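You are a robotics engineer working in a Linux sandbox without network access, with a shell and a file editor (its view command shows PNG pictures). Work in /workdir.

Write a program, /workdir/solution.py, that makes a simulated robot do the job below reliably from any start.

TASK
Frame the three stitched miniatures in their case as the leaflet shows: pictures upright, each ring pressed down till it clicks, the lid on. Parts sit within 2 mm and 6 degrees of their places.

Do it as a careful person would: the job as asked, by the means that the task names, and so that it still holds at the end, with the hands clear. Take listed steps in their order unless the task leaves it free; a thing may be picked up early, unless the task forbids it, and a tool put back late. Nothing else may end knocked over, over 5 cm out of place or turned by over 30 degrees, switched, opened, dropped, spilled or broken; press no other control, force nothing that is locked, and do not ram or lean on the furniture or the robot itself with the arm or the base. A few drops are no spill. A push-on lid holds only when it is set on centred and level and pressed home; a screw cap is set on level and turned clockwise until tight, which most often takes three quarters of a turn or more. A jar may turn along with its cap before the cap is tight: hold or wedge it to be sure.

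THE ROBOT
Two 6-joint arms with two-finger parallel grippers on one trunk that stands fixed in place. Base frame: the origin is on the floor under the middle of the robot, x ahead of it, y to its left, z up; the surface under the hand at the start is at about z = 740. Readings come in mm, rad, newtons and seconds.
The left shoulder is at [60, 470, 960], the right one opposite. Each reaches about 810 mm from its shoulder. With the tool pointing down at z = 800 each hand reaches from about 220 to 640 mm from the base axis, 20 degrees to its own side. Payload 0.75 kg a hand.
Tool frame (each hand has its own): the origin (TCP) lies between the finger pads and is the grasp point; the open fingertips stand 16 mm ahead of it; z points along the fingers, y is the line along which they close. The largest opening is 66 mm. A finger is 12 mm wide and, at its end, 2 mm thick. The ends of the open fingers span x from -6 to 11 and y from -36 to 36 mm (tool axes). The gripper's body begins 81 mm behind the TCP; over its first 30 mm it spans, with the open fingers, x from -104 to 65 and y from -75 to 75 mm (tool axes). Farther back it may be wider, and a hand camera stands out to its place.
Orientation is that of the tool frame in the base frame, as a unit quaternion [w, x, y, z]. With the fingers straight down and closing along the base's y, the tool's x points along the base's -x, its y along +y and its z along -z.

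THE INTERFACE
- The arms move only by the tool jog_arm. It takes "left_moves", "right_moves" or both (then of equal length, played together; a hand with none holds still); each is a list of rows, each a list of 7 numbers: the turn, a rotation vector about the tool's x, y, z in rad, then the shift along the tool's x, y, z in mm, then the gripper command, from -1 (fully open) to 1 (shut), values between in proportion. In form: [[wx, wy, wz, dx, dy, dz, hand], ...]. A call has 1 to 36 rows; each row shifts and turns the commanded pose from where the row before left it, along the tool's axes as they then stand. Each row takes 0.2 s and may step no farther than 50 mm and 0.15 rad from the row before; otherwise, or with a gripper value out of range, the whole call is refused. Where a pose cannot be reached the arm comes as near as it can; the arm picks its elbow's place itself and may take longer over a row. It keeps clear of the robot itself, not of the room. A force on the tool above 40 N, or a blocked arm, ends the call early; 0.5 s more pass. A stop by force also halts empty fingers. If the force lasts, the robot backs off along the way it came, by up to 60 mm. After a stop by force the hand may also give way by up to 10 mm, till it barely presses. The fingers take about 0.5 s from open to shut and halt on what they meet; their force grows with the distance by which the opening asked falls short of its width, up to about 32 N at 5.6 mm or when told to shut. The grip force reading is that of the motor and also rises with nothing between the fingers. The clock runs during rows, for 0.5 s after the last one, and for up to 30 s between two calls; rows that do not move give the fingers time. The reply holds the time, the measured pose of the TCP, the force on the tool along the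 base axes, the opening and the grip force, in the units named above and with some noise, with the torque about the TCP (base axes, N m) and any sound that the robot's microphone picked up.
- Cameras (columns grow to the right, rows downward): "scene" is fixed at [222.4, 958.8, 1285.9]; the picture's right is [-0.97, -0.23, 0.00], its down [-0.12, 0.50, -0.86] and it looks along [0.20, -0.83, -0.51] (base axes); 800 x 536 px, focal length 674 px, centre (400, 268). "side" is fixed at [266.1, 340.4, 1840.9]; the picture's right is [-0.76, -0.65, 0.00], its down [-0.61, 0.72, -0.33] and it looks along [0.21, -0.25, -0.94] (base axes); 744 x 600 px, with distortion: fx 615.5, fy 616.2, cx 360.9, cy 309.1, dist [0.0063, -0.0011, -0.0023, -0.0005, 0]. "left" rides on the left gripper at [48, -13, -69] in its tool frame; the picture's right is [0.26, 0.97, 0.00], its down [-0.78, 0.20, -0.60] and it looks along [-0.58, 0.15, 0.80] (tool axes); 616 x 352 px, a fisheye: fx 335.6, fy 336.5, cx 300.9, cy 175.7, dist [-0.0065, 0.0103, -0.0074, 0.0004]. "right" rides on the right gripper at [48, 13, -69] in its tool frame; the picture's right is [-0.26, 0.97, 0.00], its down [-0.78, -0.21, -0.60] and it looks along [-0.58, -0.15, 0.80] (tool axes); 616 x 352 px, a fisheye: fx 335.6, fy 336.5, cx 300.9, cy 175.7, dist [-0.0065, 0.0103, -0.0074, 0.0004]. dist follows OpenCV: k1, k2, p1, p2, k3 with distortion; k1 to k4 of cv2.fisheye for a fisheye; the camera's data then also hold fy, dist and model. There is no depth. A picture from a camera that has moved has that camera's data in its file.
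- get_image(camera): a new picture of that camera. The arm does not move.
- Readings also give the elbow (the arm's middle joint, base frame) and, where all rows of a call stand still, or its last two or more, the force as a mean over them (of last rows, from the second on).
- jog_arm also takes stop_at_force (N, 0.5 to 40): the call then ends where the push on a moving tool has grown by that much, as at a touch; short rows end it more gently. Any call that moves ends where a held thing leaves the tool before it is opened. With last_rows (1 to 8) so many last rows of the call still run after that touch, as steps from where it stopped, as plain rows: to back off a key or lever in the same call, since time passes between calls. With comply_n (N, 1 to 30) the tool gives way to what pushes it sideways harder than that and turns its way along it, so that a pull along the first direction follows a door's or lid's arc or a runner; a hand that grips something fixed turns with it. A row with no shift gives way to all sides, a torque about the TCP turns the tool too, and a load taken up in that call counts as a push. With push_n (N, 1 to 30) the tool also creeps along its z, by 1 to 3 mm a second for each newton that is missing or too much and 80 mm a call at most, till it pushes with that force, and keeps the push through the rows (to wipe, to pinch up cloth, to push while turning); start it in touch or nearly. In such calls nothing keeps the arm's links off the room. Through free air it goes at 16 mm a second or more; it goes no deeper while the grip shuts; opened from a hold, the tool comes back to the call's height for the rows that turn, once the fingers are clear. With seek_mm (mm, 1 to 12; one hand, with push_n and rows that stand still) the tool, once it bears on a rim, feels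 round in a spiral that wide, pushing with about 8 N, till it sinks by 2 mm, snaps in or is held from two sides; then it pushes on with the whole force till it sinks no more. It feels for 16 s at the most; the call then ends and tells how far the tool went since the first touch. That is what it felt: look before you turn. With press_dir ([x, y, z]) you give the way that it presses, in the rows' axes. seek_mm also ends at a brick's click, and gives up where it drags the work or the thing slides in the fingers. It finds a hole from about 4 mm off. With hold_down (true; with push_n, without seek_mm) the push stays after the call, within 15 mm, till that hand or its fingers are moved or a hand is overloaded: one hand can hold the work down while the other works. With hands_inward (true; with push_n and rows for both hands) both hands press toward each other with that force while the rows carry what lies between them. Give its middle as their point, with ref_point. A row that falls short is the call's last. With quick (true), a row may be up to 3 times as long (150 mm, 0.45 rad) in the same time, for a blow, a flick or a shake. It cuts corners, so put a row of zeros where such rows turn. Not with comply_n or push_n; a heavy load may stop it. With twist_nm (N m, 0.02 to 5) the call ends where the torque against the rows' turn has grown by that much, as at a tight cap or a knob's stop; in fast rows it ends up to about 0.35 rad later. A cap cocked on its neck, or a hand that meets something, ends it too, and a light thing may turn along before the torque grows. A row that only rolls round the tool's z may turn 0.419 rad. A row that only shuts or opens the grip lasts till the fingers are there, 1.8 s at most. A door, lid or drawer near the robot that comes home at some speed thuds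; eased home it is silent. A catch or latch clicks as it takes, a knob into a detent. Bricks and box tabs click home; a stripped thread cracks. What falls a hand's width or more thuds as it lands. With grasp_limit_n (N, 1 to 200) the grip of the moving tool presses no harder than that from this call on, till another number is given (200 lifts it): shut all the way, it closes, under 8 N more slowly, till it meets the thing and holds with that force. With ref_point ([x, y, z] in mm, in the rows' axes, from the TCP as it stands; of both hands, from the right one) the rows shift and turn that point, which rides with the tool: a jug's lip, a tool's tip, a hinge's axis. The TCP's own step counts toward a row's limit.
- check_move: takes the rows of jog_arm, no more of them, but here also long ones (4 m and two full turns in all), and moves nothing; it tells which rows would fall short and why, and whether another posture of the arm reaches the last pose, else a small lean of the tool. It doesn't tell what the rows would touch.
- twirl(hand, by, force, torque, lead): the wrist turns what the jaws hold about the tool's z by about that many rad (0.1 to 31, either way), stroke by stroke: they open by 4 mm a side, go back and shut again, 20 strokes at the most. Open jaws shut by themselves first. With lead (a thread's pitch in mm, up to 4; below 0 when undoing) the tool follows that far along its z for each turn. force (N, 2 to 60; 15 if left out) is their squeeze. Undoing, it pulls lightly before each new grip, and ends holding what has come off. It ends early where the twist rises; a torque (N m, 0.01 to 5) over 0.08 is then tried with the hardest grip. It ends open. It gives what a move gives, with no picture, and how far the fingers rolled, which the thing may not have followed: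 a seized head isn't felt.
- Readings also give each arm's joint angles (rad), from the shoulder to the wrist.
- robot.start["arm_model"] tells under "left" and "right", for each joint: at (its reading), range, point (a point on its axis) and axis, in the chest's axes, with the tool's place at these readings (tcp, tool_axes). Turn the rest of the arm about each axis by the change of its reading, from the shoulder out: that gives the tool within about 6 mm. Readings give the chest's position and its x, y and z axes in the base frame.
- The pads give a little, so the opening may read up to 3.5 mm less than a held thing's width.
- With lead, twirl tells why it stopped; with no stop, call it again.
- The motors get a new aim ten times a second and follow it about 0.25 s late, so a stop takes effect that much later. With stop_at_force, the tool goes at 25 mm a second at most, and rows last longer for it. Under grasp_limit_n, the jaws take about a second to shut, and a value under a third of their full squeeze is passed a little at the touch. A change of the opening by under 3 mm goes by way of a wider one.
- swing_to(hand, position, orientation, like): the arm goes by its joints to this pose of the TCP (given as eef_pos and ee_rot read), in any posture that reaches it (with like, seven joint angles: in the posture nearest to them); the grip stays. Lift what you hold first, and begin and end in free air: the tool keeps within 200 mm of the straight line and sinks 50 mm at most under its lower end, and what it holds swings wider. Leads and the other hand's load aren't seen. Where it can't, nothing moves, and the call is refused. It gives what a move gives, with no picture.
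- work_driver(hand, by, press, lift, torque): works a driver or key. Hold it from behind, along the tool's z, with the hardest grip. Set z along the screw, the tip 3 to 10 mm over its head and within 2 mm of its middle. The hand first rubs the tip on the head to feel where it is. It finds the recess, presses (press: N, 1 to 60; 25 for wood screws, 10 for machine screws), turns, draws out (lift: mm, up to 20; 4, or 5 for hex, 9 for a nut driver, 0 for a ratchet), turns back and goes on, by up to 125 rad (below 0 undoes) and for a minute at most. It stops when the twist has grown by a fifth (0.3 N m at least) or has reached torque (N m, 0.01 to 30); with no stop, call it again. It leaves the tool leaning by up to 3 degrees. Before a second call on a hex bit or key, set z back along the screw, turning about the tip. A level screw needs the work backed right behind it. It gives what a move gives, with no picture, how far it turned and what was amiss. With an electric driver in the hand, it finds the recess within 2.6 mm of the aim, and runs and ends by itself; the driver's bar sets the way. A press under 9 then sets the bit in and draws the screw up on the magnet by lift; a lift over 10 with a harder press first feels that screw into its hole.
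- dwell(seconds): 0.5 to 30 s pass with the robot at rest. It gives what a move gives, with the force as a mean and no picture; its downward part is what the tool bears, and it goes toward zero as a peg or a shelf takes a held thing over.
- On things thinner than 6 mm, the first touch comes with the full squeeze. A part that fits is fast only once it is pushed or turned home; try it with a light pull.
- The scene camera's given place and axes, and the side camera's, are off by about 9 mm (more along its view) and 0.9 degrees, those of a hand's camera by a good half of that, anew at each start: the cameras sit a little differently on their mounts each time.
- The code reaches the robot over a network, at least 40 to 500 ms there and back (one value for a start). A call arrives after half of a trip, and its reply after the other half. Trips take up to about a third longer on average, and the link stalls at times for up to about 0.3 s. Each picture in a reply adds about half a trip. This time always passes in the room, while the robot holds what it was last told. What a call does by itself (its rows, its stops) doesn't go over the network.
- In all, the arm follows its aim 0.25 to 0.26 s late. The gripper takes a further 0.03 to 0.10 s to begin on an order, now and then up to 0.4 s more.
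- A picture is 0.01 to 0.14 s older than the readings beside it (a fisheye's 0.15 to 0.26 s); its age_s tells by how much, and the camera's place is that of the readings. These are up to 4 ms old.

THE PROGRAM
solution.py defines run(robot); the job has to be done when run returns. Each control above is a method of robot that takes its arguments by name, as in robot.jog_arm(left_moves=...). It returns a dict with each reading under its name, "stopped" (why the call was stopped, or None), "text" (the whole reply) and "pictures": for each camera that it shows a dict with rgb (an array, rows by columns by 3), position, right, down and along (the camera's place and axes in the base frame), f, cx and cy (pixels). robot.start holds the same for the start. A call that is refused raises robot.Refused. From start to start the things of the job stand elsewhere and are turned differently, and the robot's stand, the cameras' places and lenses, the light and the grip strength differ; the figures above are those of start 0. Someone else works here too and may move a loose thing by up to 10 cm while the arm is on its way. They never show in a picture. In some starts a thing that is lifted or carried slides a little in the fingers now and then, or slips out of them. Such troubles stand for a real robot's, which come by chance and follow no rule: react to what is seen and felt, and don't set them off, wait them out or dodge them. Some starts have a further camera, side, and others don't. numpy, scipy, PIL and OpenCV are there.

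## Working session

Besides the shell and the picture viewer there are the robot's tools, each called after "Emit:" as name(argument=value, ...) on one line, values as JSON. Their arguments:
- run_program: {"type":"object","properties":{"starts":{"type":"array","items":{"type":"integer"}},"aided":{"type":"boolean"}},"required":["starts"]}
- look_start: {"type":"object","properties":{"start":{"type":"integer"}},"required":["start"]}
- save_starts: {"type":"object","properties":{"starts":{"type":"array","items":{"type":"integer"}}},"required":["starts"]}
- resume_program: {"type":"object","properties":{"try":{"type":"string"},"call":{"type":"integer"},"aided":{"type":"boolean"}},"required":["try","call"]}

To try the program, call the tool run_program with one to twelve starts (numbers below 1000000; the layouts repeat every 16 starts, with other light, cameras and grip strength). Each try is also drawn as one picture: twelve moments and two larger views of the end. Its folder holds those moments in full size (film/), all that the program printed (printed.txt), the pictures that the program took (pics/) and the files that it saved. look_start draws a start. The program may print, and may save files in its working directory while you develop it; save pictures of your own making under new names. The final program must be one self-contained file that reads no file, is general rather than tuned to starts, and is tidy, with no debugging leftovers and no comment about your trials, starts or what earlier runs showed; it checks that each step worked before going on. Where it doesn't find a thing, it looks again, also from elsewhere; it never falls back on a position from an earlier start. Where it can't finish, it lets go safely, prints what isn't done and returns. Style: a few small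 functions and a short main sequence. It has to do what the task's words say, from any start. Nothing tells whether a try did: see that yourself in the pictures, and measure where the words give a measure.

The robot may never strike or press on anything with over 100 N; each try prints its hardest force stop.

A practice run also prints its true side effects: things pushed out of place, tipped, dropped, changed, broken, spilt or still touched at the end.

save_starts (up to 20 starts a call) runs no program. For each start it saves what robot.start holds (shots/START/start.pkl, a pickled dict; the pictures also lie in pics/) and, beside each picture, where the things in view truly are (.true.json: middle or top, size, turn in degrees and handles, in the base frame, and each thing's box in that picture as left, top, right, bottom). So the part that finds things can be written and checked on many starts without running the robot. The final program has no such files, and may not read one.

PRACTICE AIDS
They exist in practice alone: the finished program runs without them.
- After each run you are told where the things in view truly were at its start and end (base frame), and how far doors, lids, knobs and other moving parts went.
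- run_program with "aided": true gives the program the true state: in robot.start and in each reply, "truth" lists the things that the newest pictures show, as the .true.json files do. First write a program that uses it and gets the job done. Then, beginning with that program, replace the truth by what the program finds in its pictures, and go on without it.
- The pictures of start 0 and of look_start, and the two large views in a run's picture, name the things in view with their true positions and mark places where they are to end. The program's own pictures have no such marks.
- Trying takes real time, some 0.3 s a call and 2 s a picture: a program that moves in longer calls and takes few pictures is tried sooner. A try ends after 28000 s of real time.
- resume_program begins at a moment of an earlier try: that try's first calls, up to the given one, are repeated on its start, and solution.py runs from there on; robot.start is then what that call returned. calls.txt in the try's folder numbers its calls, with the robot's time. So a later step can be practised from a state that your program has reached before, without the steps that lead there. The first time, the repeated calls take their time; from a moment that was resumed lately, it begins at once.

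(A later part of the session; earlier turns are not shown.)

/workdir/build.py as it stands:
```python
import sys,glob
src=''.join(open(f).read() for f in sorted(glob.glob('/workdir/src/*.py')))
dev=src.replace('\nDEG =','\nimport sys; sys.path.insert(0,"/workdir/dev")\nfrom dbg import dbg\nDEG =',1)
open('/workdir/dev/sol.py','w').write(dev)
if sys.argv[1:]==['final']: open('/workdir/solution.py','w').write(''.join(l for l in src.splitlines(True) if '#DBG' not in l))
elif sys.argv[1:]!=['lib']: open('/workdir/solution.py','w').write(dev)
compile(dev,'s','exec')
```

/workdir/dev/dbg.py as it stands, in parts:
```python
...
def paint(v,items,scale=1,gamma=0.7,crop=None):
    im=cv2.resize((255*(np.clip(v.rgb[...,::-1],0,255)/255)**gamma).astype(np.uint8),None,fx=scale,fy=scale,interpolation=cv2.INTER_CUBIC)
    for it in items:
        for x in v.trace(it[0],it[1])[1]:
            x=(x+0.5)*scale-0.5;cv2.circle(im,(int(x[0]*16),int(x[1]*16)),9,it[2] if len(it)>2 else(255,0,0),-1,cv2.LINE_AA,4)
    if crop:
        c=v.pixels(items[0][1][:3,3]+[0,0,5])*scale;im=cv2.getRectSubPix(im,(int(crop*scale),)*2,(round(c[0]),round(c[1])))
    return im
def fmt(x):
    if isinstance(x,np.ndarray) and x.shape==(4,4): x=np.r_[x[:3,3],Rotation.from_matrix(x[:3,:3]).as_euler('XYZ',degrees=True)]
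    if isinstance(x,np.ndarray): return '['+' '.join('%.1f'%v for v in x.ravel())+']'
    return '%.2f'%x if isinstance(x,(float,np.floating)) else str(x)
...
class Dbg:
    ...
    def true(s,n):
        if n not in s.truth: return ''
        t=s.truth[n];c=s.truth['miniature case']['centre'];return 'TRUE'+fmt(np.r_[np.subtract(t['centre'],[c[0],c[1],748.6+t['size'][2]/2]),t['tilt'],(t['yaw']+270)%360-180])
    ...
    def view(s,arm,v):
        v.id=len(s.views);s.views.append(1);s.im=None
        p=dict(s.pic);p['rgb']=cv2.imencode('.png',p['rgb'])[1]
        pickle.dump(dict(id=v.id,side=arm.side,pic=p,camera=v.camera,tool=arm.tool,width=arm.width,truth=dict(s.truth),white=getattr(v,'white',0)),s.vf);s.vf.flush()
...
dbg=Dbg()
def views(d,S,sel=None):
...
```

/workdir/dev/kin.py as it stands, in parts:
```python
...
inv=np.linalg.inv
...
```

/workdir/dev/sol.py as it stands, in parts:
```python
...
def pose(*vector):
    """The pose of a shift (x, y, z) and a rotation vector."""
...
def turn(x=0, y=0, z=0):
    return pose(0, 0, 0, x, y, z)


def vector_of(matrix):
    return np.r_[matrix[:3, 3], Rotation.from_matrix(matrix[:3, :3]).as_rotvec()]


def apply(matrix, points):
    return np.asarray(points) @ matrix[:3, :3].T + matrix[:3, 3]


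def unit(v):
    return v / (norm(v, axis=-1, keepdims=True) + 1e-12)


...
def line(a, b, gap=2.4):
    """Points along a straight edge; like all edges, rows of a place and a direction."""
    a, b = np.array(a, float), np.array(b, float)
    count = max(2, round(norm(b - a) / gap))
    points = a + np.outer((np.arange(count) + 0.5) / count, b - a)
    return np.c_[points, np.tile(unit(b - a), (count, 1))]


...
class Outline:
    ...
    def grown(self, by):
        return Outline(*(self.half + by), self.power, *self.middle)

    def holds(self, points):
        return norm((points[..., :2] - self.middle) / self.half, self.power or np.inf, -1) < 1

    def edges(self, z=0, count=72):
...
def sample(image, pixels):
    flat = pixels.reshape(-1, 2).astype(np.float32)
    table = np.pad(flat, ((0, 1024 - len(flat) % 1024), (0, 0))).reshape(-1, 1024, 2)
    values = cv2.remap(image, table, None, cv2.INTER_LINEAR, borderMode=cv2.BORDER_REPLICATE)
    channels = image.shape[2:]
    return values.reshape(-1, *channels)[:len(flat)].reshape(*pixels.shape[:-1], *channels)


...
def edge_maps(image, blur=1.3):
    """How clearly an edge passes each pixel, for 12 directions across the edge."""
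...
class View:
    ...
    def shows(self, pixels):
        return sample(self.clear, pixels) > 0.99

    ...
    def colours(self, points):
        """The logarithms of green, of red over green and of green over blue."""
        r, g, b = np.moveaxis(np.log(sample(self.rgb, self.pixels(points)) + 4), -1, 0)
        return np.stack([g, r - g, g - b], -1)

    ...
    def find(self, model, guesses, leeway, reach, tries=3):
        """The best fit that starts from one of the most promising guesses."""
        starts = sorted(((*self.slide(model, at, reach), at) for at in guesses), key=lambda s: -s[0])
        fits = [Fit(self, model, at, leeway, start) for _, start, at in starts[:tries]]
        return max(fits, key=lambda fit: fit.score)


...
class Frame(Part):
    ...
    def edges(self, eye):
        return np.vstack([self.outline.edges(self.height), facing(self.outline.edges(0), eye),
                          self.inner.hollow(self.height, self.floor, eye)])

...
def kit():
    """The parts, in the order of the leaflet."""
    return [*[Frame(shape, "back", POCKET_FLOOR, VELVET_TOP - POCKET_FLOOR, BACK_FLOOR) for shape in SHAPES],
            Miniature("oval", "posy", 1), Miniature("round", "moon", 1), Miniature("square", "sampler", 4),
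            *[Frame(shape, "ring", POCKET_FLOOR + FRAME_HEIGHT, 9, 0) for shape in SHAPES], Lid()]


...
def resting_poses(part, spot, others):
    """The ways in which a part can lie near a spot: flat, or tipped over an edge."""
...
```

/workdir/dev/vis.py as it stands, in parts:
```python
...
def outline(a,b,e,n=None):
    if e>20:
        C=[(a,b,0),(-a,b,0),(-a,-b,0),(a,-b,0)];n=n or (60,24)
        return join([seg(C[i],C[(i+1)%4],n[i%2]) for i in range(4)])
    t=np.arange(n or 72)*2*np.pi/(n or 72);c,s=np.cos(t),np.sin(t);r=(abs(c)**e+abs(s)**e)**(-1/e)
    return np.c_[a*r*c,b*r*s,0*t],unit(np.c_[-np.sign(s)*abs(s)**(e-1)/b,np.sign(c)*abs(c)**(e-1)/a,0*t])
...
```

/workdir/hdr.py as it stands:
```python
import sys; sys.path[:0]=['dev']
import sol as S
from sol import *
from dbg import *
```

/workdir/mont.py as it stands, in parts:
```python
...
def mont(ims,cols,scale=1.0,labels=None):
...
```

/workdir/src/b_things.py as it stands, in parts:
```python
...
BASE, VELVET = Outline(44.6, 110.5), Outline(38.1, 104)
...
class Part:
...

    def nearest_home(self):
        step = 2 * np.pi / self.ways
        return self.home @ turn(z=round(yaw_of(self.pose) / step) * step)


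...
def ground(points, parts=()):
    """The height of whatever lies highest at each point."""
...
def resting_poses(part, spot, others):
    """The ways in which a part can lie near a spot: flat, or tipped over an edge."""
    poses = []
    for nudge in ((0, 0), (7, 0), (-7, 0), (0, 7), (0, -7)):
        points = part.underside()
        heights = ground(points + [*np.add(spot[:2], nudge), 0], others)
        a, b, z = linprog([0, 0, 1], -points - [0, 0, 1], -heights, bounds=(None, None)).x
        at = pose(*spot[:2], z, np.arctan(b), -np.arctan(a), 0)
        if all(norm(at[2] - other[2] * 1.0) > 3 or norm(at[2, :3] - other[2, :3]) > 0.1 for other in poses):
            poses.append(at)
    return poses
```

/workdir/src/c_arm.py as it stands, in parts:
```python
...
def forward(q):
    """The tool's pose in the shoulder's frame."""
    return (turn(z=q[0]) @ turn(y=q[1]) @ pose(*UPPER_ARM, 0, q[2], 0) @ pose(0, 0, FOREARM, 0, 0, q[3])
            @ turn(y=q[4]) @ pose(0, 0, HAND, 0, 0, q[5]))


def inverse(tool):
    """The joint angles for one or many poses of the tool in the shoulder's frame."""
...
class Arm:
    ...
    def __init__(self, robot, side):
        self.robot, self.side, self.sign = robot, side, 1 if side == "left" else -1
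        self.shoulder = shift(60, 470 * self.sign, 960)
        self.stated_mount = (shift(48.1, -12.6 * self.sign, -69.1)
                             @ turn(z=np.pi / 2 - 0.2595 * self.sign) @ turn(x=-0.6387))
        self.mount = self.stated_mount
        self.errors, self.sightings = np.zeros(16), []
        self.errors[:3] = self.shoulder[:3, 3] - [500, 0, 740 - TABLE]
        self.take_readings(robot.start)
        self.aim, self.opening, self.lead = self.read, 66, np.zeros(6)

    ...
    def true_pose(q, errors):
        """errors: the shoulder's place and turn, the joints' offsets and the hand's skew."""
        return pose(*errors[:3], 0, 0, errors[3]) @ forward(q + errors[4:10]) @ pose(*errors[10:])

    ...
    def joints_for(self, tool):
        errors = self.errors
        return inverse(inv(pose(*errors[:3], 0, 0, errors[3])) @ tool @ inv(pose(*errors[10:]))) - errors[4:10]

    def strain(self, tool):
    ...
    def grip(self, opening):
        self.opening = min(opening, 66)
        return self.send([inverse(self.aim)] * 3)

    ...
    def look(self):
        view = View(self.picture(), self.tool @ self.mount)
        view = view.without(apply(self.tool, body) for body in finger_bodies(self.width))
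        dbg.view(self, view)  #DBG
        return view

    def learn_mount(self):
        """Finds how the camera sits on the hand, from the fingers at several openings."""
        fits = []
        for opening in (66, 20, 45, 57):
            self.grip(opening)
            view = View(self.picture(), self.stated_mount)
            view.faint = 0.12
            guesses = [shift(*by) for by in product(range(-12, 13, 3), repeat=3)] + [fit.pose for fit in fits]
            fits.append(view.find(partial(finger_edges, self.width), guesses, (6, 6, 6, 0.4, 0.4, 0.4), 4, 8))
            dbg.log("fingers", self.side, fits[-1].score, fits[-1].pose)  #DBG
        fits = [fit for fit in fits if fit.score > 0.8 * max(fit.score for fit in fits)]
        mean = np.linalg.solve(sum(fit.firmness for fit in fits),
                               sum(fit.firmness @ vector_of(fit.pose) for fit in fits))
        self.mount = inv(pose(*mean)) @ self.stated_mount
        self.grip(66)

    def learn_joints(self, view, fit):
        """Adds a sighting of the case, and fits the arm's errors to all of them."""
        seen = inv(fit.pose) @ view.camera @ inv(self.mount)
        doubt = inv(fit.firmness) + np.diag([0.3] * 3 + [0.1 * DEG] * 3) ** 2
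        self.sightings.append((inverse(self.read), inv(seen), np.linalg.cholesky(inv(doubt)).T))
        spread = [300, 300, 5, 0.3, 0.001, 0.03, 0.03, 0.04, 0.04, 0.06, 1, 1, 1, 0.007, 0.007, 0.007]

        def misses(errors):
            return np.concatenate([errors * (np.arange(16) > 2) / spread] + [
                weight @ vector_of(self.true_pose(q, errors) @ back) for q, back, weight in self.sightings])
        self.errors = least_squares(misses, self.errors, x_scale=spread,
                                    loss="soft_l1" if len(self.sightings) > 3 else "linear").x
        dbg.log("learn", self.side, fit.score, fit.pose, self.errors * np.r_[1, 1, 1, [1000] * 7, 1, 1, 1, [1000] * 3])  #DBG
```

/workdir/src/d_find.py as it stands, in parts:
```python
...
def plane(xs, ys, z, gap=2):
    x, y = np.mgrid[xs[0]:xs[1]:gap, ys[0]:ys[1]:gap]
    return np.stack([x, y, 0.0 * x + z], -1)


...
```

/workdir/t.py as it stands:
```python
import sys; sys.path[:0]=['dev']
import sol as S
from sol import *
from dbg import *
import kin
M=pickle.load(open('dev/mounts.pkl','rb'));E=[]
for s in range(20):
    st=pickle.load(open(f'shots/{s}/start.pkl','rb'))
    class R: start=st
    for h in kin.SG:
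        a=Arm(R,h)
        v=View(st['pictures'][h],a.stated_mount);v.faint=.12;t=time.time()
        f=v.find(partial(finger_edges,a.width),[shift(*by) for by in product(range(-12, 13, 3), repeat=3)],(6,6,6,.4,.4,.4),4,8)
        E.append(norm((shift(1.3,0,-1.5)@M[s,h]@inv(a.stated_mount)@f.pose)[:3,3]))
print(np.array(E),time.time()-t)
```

```bash
cd /workdir && cat runs/008_start0/log.txt; grep -v 'fingers' runs/008_start11/log.txt | cut -c1-75
```

```text
   9    8 c4 v-1 fingers left 0.67 [-1.3 6.4 0.7 0.5 -0.0 -0.3]
  13   10 c6 v-1 fingers left 0.70 [-1.3 6.1 0.1 -0.1 -0.2 -1.4]
  18   13 c8 v-1 fingers left 0.75 [-1.7 6.7 1.5 0.5 -0.1 -0.2]
  22   16 c10 v-1 fingers left 0.74 [-1.6 6.7 1.4 0.6 -0.1 -0.2]
  31   22 c13 v0 learn left 0.67 [-12.5 78.2 -1.3 -1.3 3.0 0.9] [-447.7 384.1 203.8 -4.2 -0.0 -4.6 -4.6 52.1 -8.3 11.6 0.0 -0.0 -0.0 -1.6 -0.3 0.2]
  36   26 c15 v1 learn left 0.65 [-1.2 0.6 -1.8 0.2 -0.0 -0.1] [-442.4 387.3 202.8 -10.1 -0.0 -5.4 -9.6 43.8 0.7 5.2 0.4 -0.5 -0.2 -7.2 -4.3 0.1]
  40   28 c17 v2 learn left 0.75 [1.3 -3.0 0.7 -0.3 -0.3 -0.1] [-439.7 388.0 207.5 -9.3 -0.0 -7.9 9.5 30.7 -10.4 7.3 -0.1 -0.5 -0.0 -19.4 -9.1 0.1]
  45   32 c19 v3 learn left 0.67 [-0.2 -1.0 -0.8 -0.1 -0.1 0.0] [-439.7 390.0 210.0 -9.5 -0.0 -1.0 5.6 30.6 -12.5 7.1 -0.3 -1.5 -0.2 -19.1 -8.9 0.1]
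  49   35 c21 v4 learn left 0.71 [-0.6 -0.2 -0.2 -0.0 0.0 0.2] [-440.7 390.1 210.6 -8.4 -0.0 1.2 3.0 30.4 -12.5 8.8 -0.5 -1.3 0.1 -18.8 -8.4 0.1]
  54   39 c23 v5 learn left 0.75 [-1.3 -0.5 -0.4 -0.8 -0.0 -0.2] [-441.8 387.4 210.9 -3.9 -0.0 0.3 3.9 31.6 -13.3 12.1 0.2 -0.9 0.2 -15.9 -6.5 0.1]
  59   43 c25 v6 learn left 0.70 [-0.4 0.4 -0.2 -0.3 -0.0 -0.1] [-442.1 386.1 209.9 -2.0 -0.0 -3.4 7.4 32.0 -13.9 13.6 -0.1 -0.7 0.1 -14.9 -4.6 0.2]
  65   47 c27 v7 learn left 0.74 [-0.1 -0.1 0.2 0.1 0.2 -0.0] [-442.5 385.9 209.6 -1.4 -0.0 -3.7 7.0 32.5 -13.7 13.9 -0.1 -0.6 0.1 -14.3 -5.1 0.2]
  69   50 c29 v8 learn left 0.66 [0.0 -0.0 0.1 0.0 0.6 -0.1] [-443.5 385.0 209.3 0.3 0.0 -3.7 6.2 33.7 -13.2 14.9 -0.0 -0.4 0.0 -13.0 -5.2 0.2]
  79   57 c32 v8 fingers right 0.62 [1.8 0.4 3.5 0.1 -0.3 -0.0]
  84   60 c34 v8 fingers right 0.69 [1.8 0.5 3.2 0.0 -0.4 -0.1]
  89   62 c36 v8 fingers right 0.62 [1.6 0.4 3.7 0.1 -0.4 -0.1]
  94   65 c38 v8 fingers right 0.62 [1.7 0.4 3.5 0.1 -0.4 -0.1]
 103   72 c41 v9 learn right 0.64 [15.0 80.4 6.2 0.4 -1.6 -3.9] [-405.5 -577.3 214.5 67.8 0.0 6.2 6.2 16.8 11.1 0.2 -0.0 -0.0 -0.0 -0.5 0.4 0.0]
 108   76 c43 v10 learn right 0.71 [-7.0 3.4 0.2 0.5 0.4 0.1] [-436.7 -548.6 208.3 -13.8 -0.0 -3.0 1.0 22.1 28.4 -80.2 0.1 -0.0 0.1 -0.8 -0.4 -1.1]
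 112   78 c45 v11 learn right 0.71 [0.1 0.4 -1.0 0.0 -0.2 -0.0] [-434.8 -550.7 208.5 -11.9 -0.0 -1.9 -0.6 24.8 29.8 -78.7 -0.2 0.9 -0.1 1.0 -0.3 -1.1]
 117   81 c47 v12 learn right 0.77 [-0.4 0.1 -0.0 0.0 -0.1 0.1] [-436.0 -549.7 207.9 -14.6 -0.0 -1.1 -4.6 24.4 33.3 -81.1 -0.3 1.0 0.0 -0.0 -0.0 -0.7]
 121   84 c49 v13 learn right 0.76 [0.5 0.8 -0.4 -0.1 -0.1 0.0] [-435.0 -550.7 208.8 -12.8 -0.0 -2.7 1.6 25.2 29.5 -79.6 -0.8 1.0 -0.0 0.5 -0.8 -0.7]
 128   89 c51 v14 learn right 0.76 [0.9 -0.8 0.0 -0.1 0.2 -0.1] [-436.2 -549.6 209.0 -14.1 -0.0 -2.6 1.4 24.5 28.1 -80.7 -0.3 0.2 0.2 -0.5 0.5 -0.7]
 133   93 c53 v15 learn right 0.76 [-0.0 -0.1 -0.7 -0.1 -0.0 -0.0] [-435.8 -549.6 208.2 -13.7 -0.0 -4.7 2.7 24.6 28.4 -80.3 -0.3 0.2 0.0 -0.5 0.8 -0.7]
 139   97 c55 v16 learn right 0.71 [0.0 -0.0 0.0 0.0 -0.3 -0.1] [-435.5 -549.5 208.6 -13.3 -0.0 -4.2 3.0 24.4 28.7 -80.0 -0.3 0.1 0.0 -1.2 0.1 -0.7]
 144  100 c57 v17 learn right 0.76 [0.2 0.2 -0.7 0.1 -0.2 -0.1] [-435.2 -549.3 208.8 -13.1 -0.0 -4.0 2.9 24.1 29.8 -79.9 -0.2 0.1 -0.1 -2.0 -0.8 -0.7]
 225  165 c95 v35 END cpu 17.87
  33   26 c13 v0 learn left 0.67 [42.8 -187.0 17.5 -4.6 2.3 1.4] [-490.6 63
  38   30 c15 v1 learn left 0.76 [0.6 0.8 -0.1 -0.0 -0.2 0.0] [-487.1 634.3
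  43   34 c17 v2 learn left 0.69 [1.8 1.0 -1.7 0.1 0.0 0.7] [-484.6 636.6 2
  48   38 c19 v3 learn left 0.72 [-0.2 -0.6 -0.1 -0.1 0.1 -0.0] [-485.9 636
  52   42 c21 v4 learn left 0.78 [-0.2 -2.3 0.6 -0.4 -0.3 -0.3] [-487.7 633
  57   46 c23 v5 learn left 0.68 [-0.4 -0.2 -0.1 -0.0 -0.1 -0.1] [-488.2 63
  63   51 c25 v6 learn left 0.71 [-0.5 0.8 0.0 0.3 0.4 0.1] [-488.0 633.4 2
  68   55 c27 v7 learn left 0.74 [1.5 -0.2 1.0 0.2 0.1 0.2] [-488.8 633.7 2
 102   80 c39 v8 learn right 0.69 [66.1 -179.7 13.5 -3.4 -3.3 0.9] [-480.8 
 107   84 c41 v9 learn right 0.63 [4.6 1.4 0.7 -0.0 0.3 -0.1] [-487.3 -304.
 112   87 c43 v10 learn right 0.70 [-0.4 -0.3 -0.3 -0.4 -0.0 -0.2] [-488.6 
 116   91 c45 v11 learn right 0.72 [0.5 -0.3 -0.2 0.1 -0.1 -0.1] [-488.5 -3
 121   95 c47 v12 learn right 0.72 [-0.3 -0.2 -0.6 0.1 0.2 0.1] [-489.8 -30
 128  100 c49 v13 learn right 0.65 [-1.5 -0.0 -0.5 -0.4 0.5 -0.1] [-490.1 -
 133  104 c51 v14 learn right 0.73 [0.2 0.3 0.3 0.1 -0.1 0.1] [-490.5 -303.
 139  109 c53 v15 learn right 0.70 [-0.1 0.0 0.3 -0.0 -0.2 -0.1] [-490.4 -3
 145  113 c55 v16 learn right 0.73 [0.1 0.0 -0.3 0.2 0.2 -0.1] [-490.7 -303
 229  186 c93 v34 END cpu 17.57
```

```bash
cd /workdir && cat > ed.py <<'E'
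def sub(f,*pairs):
    f='/workdir/src/'+f;s=open(f).read()
    for a,b in zip(pairs[::2],pairs[1::2]):
        if '…' in a:
            x,y=a.split('…');i=s.index(x);j=s.index(y,i+len(x))+len(y);s=s[:i]+b+s[j:]
        else:
            assert s.count(a)==1,(s.count(a),a);s=s.replace(a,b)
    open(f,'w').write(s)
E
python3 - <<'E'
from ed import *
sub('c_arm.py','np.zeros(16)','np.zeros(15)',
"the shoulder's place and turn,","the shoulder's place,",
'pose(*errors[:3], 0, 0, errors[3]) @ forward(q + errors[4:10]) @ pose(*errors[10:])','pose(*errors[:3]) @ forward(q + errors[3:9]) @ pose(*errors[9:])',
'''        errors = self.errors
        return inverse(…errors[4:10]
''','''        return inverse(pose(*-self.errors[:3]) @ tool @ inv(pose(*self.errors[9:]))) - self.errors[3:9]
''',
'(66, 20, 45, 57)','(38, 47, 56, 66)',
'        fits = [fit for fit in fits if…self.grip(66)\n','        self.mount = inv(pose(*np.median([vector_of(fit.pose) for fit in fits], 0))) @ self.stated_mount\n',
'0.3, 0.001, 0.03','0.3, 0.03','np.arange(16)','np.arange(15)','[1000] * 7','[1000] * 6')
sub('b_things.py','''    def nearest_home(self):''','''    def yaws(self):
        """Turns about the vertical that cover all the ways in which it can look."""
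        return np.arange(0, 2 * np.pi / self.ways, 4 / self.outline.half.max())

    def nearest_home(self):''',
'norm(at[2] - other[2] * 1.0) > 3 or norm(at[2, :3] - other[2, :3]) > 0.1','norm((at[2] - other[2]) * [25, 25, 0, 1]) > 2')
E
cat >> src/d_find.py <<'E'
def round_spots(view, z, radii, least):
    """Places at height z that have edges on all sides, at a distance between the radii."""
    grid = plane((-290, 250), (-620, 620), z, 1.5)
    pixels = view.pixels(grid)
    near = view.shows(pixels) & (unit(view.eye - grid)[..., 2] > 0.55)
    maps, reach = np.minimum(edge_maps(sample(view.image, pixels), 0.9), 0.5) * near, round(radii[1] / 1.5)
    sides = []
    for k in range(24):
        kernel = np.zeros((2 * reach + 1,) * 2, np.uint8)
        way = np.array([np.cos(k * np.pi / 12), np.sin(k * np.pi / 12)]) / 1.5
        cv2.line(kernel, *[np.round(reach + r * way).astype(int) for r in radii], 1)
        sides.append(cv2.dilate(maps[k % 12], kernel))
    closed = cv2.GaussianBlur(2 * np.mean(sides, 0), (0, 0), reach / 10)
    peaks = (closed == cv2.dilate(closed, np.ones((21, 21)))) & (closed > least) & (ground(grid) < 20)
    dbg.closed = closed  #DBG
    return grid[peaks][np.argsort(-closed[peaks])]


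E
python3 build.py; cp hdr.py t.py; cat >> t.py <<'E'
ims=[]
for d in('008_start0','008_start11'):
  for v in views('runs/'+d,S,'survey'):
    dbg.truth=v.x['truth'];c=np.array(dbg.truth['miniature case']['centre']);t=time.time()
    o=[]
    for z,r in((6,(17,31)),(44,(6,12))):
      P=round_spots(v,z,r,0.6);cl=dbg.closed
      for p in P:
        n=min(dbg.truth,key=lambda n:norm((dbg.truth[n]['centre']-c-p)[:2]));e=norm((dbg.truth[n]['centre']-c-p)[:2])
        o.append('%s%d'%(n[:2]+n[-4]+'(%d)'%e if e<25 else 'K' if BASE.holds(p) else '?',100*cl[round((p[0]+290)/1.5),round((p[1]+620)/1.5)]))
      o.append('|')
    print(v.id,*o)
    if d[-1]=='0': ims.append(paint(v,[]))
print(time.time()-t)
cv2.imwrite('v/a.jpg',mont(ims[:18:2],3,0.7))
E
python3 t.py
```

```text
18 pop(12)99 ovb(15)83 | ?86 ?70 ?66 |
19 pop(8)98 sap(5)79 | sap(13)83 pop(19)80 ?63 ?60 ?60 |
20 mom(6)99 | ?81 ?62 |
21 ovb(3)99 sap(1)98 sqb(3)96 mom(18)61 rob(20)60 | ?92 ovb(22)71 ?71 sqb(17)67 ?62 ?62 ?61 |
22 mom(4)99 pop(5)98 sap(1)98 sqb(4)98 K68 mic(13)66 rob(9)64 K61 | sap(11)87 K83 ?82 ?79 ?73 K71 ?64 ?61 |
23 mom(3)99 sqb(1)98 rob(16)69 | mom(23)83 sqb(11)67 ?60 |
24 sqr(3)98 sap(2)98 K88 sqb(5)86 mic(14)81 K76 K60 | ?91 ?89 ?82 ?71 ?71 ?65 ?61 K60 ?60 |
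25 rob(1)99 K98 sqr(1)98 sqb(2)98 ?63 K60 | sqr(19)96 ?71 ?65 ?64 ?64 ?61 |
26 rob(1)99 mom(2)99 sqb(5)65 K61 | ?80 rob(22)73 ?61 |
27 sqr(0)98 mic(13)83 K71 ?65 K61 | sqr(24)96 ?84 ?70 ?68 ?63 ?62 |
28 ror(0)99 sqr(1)98 K93 mic(9)85 | ?99 ?91 ?65 ?61 ?61 |
29 ror(1)99 K81 mic(14)68 | ?99 |
30 ovr(2)99 K76 ?64 K62 ?61 K61 | ovr(24)96 ?80 ?69 ?66 ?66 ?65 K64 ?63 |
31 ror(1)99 ?67 ?65 sqr(8)62 | ?96 ?70 ?67 ?65 ?64 ?63 ?61 |
numpy/_core/_methods.py:134: RuntimeWarning: overflow encountered in reduce
  ret = umr_sum(arr, axis, dtype, out, keepdims, where=where)
Traceback (most recent call last):
  File "/workdir/t.py", line 14, in <module>
    o.append('%s%d'%(n[:2]+n[-4]+'(%d)'%e if e<25 else 'K' if BASE.holds(p) else '?',100*cl[round((p[0]+290)/1.5),round((p[1]+620)/1.5)]))
                           ~^^^^
IndexError: string index out of range
```

View /workdir/v/a.jpg

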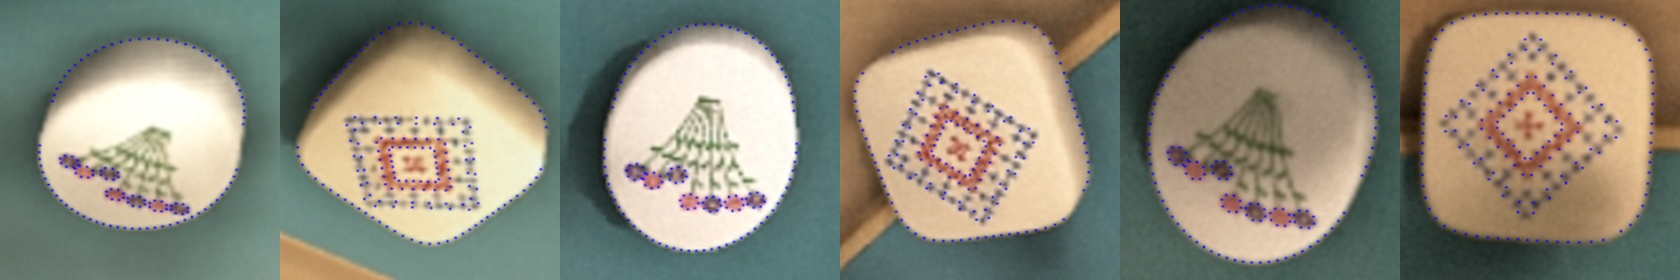

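```bash
cd /workdir && python3 - <<'E'
from ed import *
sub('d_find.py','cv2.dilate(maps[k % 12], kernel)','cv2.dilate(maps[k % 12], kernel, borderValue=0)','    dbg.closed = closed  #DBG\n','')
E
cat >> src/d_find.py <<'E'
def fit_lying(view, part, spot, others, reach=14):
    """Fits a part that lies, turned any way, up to reach mm from a spot."""
    guesses = [rest @ turn(z=yaw) for rest in resting_poses(part, spot, others) for yaw in part.yaws()]
    pixels = 2 * round(reach * view.focal[0] / norm(view.eye - spot) / 2)
    return view.find(part.edges, guesses, (15, 15, 1.5, 3, 3, 20), pixels)


E
python3 build.py; cp hdr.py t.py; cat >> t.py <<'E'
K=kit();ims=[]
for d in('008_start0','008_start11'):
  mat={}
  for v in views('runs/'+d,S):
    if not v.x['tags']:
        g=plane((-110,190),(-300,300),0,10);g=g[v.shows(v.pixels(g))&~BASE.grown(20).holds(g)];mat[v.x['side']]=np.median(v.colours(g),0);continue
    dbg.truth=v.x['truth'];c=np.array(dbg.truth['miniature case']['centre'])
    for z,r,parts in((6,(17,31),K[:9]),(44,(6,12),K[9:])):
      for p in round_spots(v,z,r,0.85):
        n=min(dbg.truth,key=lambda n:norm((dbg.truth[n]['centre']-c-p)[:2]));e=norm((dbg.truth[n]['centre']-c-p)[:2]);t=time.time()
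        if v.id%2: continue
        F=sorted([(fit_lying(v,k,p,[]),k) for k in parts],key=lambda x:-x[0].score);f,k=F[0]
        if z==44 and f.score<.35 and n!='lid': continue
        col=np.median(v.colours(apply(f.pose,k.outline.grown(-2.3).edges(k.height)[:,:3])),0)-mat[v.x['side']]
        print(v.id,n if e<25 else '?','=>',*['%s %.2f'%(k.name,f.score) for f,k in F[:3]],fmt(f.pose),dbg.true(n) if e<25 else'',fmt(col),'%.1fs'%(time.time()-t))
  print(mat)
E
python3 t.py
```

```text
18 posy => posy 0.70 moon 0.47 oval back 0.41 [12.2 439.6 -8.2 0.2 -1.3 83.0] TRUE[18.0 440.0 -9.1 0.0 84.0] [0.7 0.3 0.1] 1.0s
20 moon => moon 0.88 posy 0.46 sampler 0.43 [159.5 245.3 0.9 -0.3 -0.5 -17.3] TRUE[165.0 240.0 -0.1 0.0 -18.0] [-0.8 0.2 -0.1] 1.1s
22 moon => moon 0.78 posy 0.53 oval ring 0.49 [161.4 240.6 1.1 -0.3 -1.6 -18.0] TRUE[165.0 240.0 -0.1 0.0 -18.0] [-0.7 0.2 -0.1] 1.2s
22 posy => posy 0.71 sampler 0.43 oval back 0.40 [15.2 439.8 -7.6 1.4 -1.6 83.2] TRUE[18.0 440.0 -9.1 0.0 84.0] [0.6 0.3 0.1] 1.0s
22 sampler => sampler 0.69 square ring 0.44 posy 0.38 [-36.5 327.8 -1.1 3.4 -3.1 13.5] TRUE[-35.0 326.0 -0.1 0.0 104.0] [0.5 0.4 0.2] 1.0s
22 square back => square back 0.75 square ring 0.72 oval back 0.49 [81.6 264.6 1.6 -0.3 -0.7 90.4] TRUE[86.0 264.0 0.4 0.0 90.0] [0.3 0.4 0.3] 0.9s
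24 square ring => square ring 0.80 square back 0.80 oval back 0.54 [-108.8 -22.5 1.0 -0.9 -1.2 15.5] TRUE[-108.0 -21.0 0.4 0.0 105.0] [0.0 0.5 0.8] 1.1s
24 sampler => sampler 0.71 posy 0.45 moon 0.42 [-35.9 323.9 0.7 1.4 -1.2 14.1] TRUE[-35.0 326.0 -0.1 0.0 104.0] [0.5 0.3 0.2] 1.3s
24 ? => oval back 0.37 posy 0.35 moon 0.34 [-4.9 66.5 16.9 -9.2 -2.9 17.3]  [-0.9 0.8 -0.1] 1.4s
24 square back => square back 0.69 square ring 0.67 oval back 0.57 [84.4 262.0 0.5 0.2 -0.9 -0.1] TRUE[86.0 264.0 0.4 0.0 90.0] [0.3 0.4 0.3] 0.7s
26 round back => round back 0.74 round ring 0.70 oval back 0.56 [137.2 128.8 3.0 -0.2 -0.9 0.0] TRUE[140.0 127.0 0.4 0.0 -163.0] [0.4 0.5 0.3] 1.9s
26 moon => moon 0.86 posy 0.53 oval ring 0.48 [163.0 241.1 2.1 0.7 -0.7 -17.5] TRUE[165.0 240.0 -0.1 0.0 -18.0] [-0.6 0.2 -0.1] 1.3s
28 round ring => round ring 0.86 oval ring 0.83 round back 0.79 [164.4 -261.5 1.6 -0.4 -0.9 0.0] TRUE[166.0 -262.0 0.4 0.0 86.0] [-0.0 0.4 0.6] 0.9s
28 square ring => square ring 0.83 square back 0.82 oval back 0.53 [-108.0 -22.5 1.9 0.1 -0.3 15.2] TRUE[-108.0 -21.0 0.4 0.0 105.0] [0.5 0.4 0.8] 0.9s
28 ? => square back 0.39 square ring 0.39 round back 0.29 [-3.5 -70.9 18.2 0.6 -1.0 0.4]  [-1.0 0.8 -0.1] 1.6s
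28 miniature case => round back 0.37 round ring 0.36 oval ring 0.35 [-3.0 -3.6 16.4 1.7 -3.0 -0.0] TRUE[0.0 0.0 -0.1 0.0 0.0] [-0.9 0.8 -0.1] 1.5s
28 ? => lid 0.46 [-82.7 -38.8 -4.9 0.7 -5.0 179.9]  [-0.5 0.3 0.1] 1.0s
30 oval ring => oval ring 0.84 oval back 0.80 round ring 0.60 [-110.9 -402.4 -0.7 11.0 -0.8 122.6] TRUE[-109.0 -405.0 -2.6 12.0 120.0] [0.1 0.4 0.8] 1.1s
32 round ring => round ring 0.83 round back 0.80 oval back 0.64 [163.4 -263.5 2.7 -0.2 -0.8 -0.1] TRUE[166.0 -262.0 0.4 0.0 86.0] [0.1 0.4 0.8] 1.0s
32 lid => lid 0.68 [73.1 -370.8 0.2 -0.1 -0.1 95.9] TRUE[74.0 -370.0 -0.1 0.0 -84.0] [-0.5 0.5 0.3] 0.6s
34 lid => lid 0.68 [72.3 -370.7 0.1 0.0 -0.0 96.1] TRUE[74.0 -370.0 -0.1 0.0 -84.0] [-0.4 0.5 0.3] 0.6s
34 ? => lid 0.39 [131.1 -280.4 -0.2 0.2 1.2 96.5]  [-0.4 0.4 0.2] 0.4s
{'left': array([ 4.64, -0.18,  0.08], dtype=float32), 'right': array([ 4.78, -0.17,  0.06], dtype=float32)}
18 moon => moon 0.83 posy 0.57 sampler 0.50 [117.2 344.9 1.2 -0.8 -0.5 72.7] TRUE[121.0 343.0 -0.1 0.0 72.0] [-0.6 0.1 -0.1] 1.2s
18 oval back => oval back 0.64 oval ring 0.58 round back 0.51 [117.7 467.4 -7.6 -1.1 -1.0 99.3] TRUE[122.0 467.0 -8.6 0.0 -78.0] [0.4 0.4 0.3] 0.7s
18 square back => square back 0.78 square ring 0.73 oval ring 0.44 [-7.6 401.4 -1.2 -13.4 -1.5 49.8] TRUE[-5.0 401.0 -1.6 13.0 -129.0] [0.5 0.3 0.3] 1.0s
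20 round back => round back 0.73 round ring 0.69 oval back 0.51 [-120.0 271.2 1.8 -0.8 -4.4 0.1] TRUE[-119.0 272.0 0.4 0.0 151.0] [0.4 0.4 0.3] 1.1s
20 square back => square back 0.74 square ring 0.64 oval back 0.51 [-8.9 397.4 0.7 -13.6 -0.1 50.3] TRUE[-5.0 401.0 -1.6 13.0 -129.0] [0.5 0.3 0.3] 1.2s
20 oval back => round back 0.57 oval back 0.53 posy 0.50 [118.9 463.0 -8.0 -0.9 3.6 0.1] TRUE[122.0 467.0 -8.6 0.0 -78.0] [0.3 0.4 0.3] 0.9s
20 sampler => sampler 0.58 posy 0.48 square ring 0.47 [-87.1 40.6 -0.2 -1.9 -0.7 51.2] TRUE[-87.0 43.0 -0.1 0.0 -38.0] [0.3 0.3 0.2] 0.9s
20 ? => moon 0.38 posy 0.37 oval back 0.33 [-0.7 72.3 17.4 5.9 5.1 -105.1]  [-0.5 0.6 -0.0] 0.8s
22 moon => moon 0.88 posy 0.46 oval ring 0.42 [118.6 344.1 1.8 -0.2 -0.8 72.6] TRUE[121.0 343.0 -0.1 0.0 72.0] [-0.7 0.2 -0.1] 0.9s
22 oval back => oval back 0.74 oval ring 0.66 round back 0.52 [119.9 466.5 -7.8 1.0 -0.5 104.2] TRUE[122.0 467.0 -8.6 0.0 -78.0] [0.3 0.4 0.3] 1.0s
22 ? => posy 0.41 oval back 0.40 oval ring 0.40 [-1.9 79.0 18.0 5.4 -2.9 -163.3]  [-0.7 0.6 -0.1] 1.2s
24 round back => round ring 0.63 oval back 0.55 round back 0.54 [-119.3 270.4 2.5 1.8 0.4 0.0] TRUE[-119.0 272.0 0.4 0.0 151.0] [0.4 0.2 0.1] 1.2s
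24 miniature case => round back 0.39 oval back 0.37 round ring 0.37 [-2.5 1.3 18.2 -1.9 -3.1 0.3] TRUE[0.0 0.0 -0.1 0.0 0.0] [-1.1 0.8 -0.1] 1.6s
24 ? => oval back 0.39 round back 0.37 oval ring 0.37 [-1.4 68.5 15.9 5.7 -5.0 -4.8]  [-1.2 0.8 -0.1] 2.0s
24 ? => square back 0.37 square ring 0.37 round ring 0.29 [-2.9 -64.4 18.4 -0.3 -1.2 -0.0]  [-1.0 0.8 -0.1] 1.7s
24 posy => posy 0.54 moon 0.47 oval ring 0.44 [152.3 37.3 0.3 -2.0 0.7 52.3] TRUE[151.0 36.0 -0.1 0.0 -113.0] [0.4 0.1 0.0] 0.9s
26 sampler => sampler 0.67 posy 0.43 square back 0.39 [-87.7 42.6 1.7 2.7 -0.7 53.6] TRUE[-87.0 43.0 -0.1 0.0 -38.0] [0.3 0.2 0.1] 0.9s
26 miniature case => round back 0.39 oval back 0.38 round ring 0.37 [-5.4 -2.1 16.5 0.0 -4.8 0.1] TRUE[0.0 0.0 -0.1 0.0 0.0] [-0.9 0.7 -0.1] 1.3s
26 ? => oval back 0.36 posy 0.36 round back 0.36 [-6.6 63.4 18.1 2.0 -0.9 174.3]  [-0.9 0.7 -0.0] 1.1s
26 oval ring => oval ring 0.82 oval back 0.80 round ring 0.79 [48.1 -348.6 0.3 -1.2 -1.0 -173.1] TRUE[48.0 -348.0 0.4 0.0 -176.0] [0.0 0.4 0.5] 0.9s
26 ? => square ring 0.40 square back 0.39 posy 0.31 [-6.7 -68.6 18.3 0.6 -0.6 1.1]  [-1.0 0.7 -0.1] 1.5s
30 miniature case => round back 0.43 oval back 0.43 square back 0.34 [-2.9 -9.3 18.7 -0.3 -0.8 -0.0] TRUE[0.0 0.0 -0.1 0.0 0.0] [-1.1 0.7 -0.0] 1.0s
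30 lid => lid 0.78 [10.3 -219.0 1.3 -0.7 0.0 70.4] TRUE[11.0 -218.0 -0.1 0.0 70.0] [-0.4 0.5 0.3] 1.6s
32 round ring => round back 0.82 round ring 0.77 oval back 0.56 [-150.3 -449.0 -5.4 -2.2 -0.3 0.3] TRUE[-149.0 -448.0 -8.6 0.0 -61.0] [0.0 0.4 0.8] 0.8s
{'left': array([ 4.86, -0.13,  0.1 ], dtype=float32), 'right': array([ 5.04, -0.13,  0.08], dtype=float32)}
```

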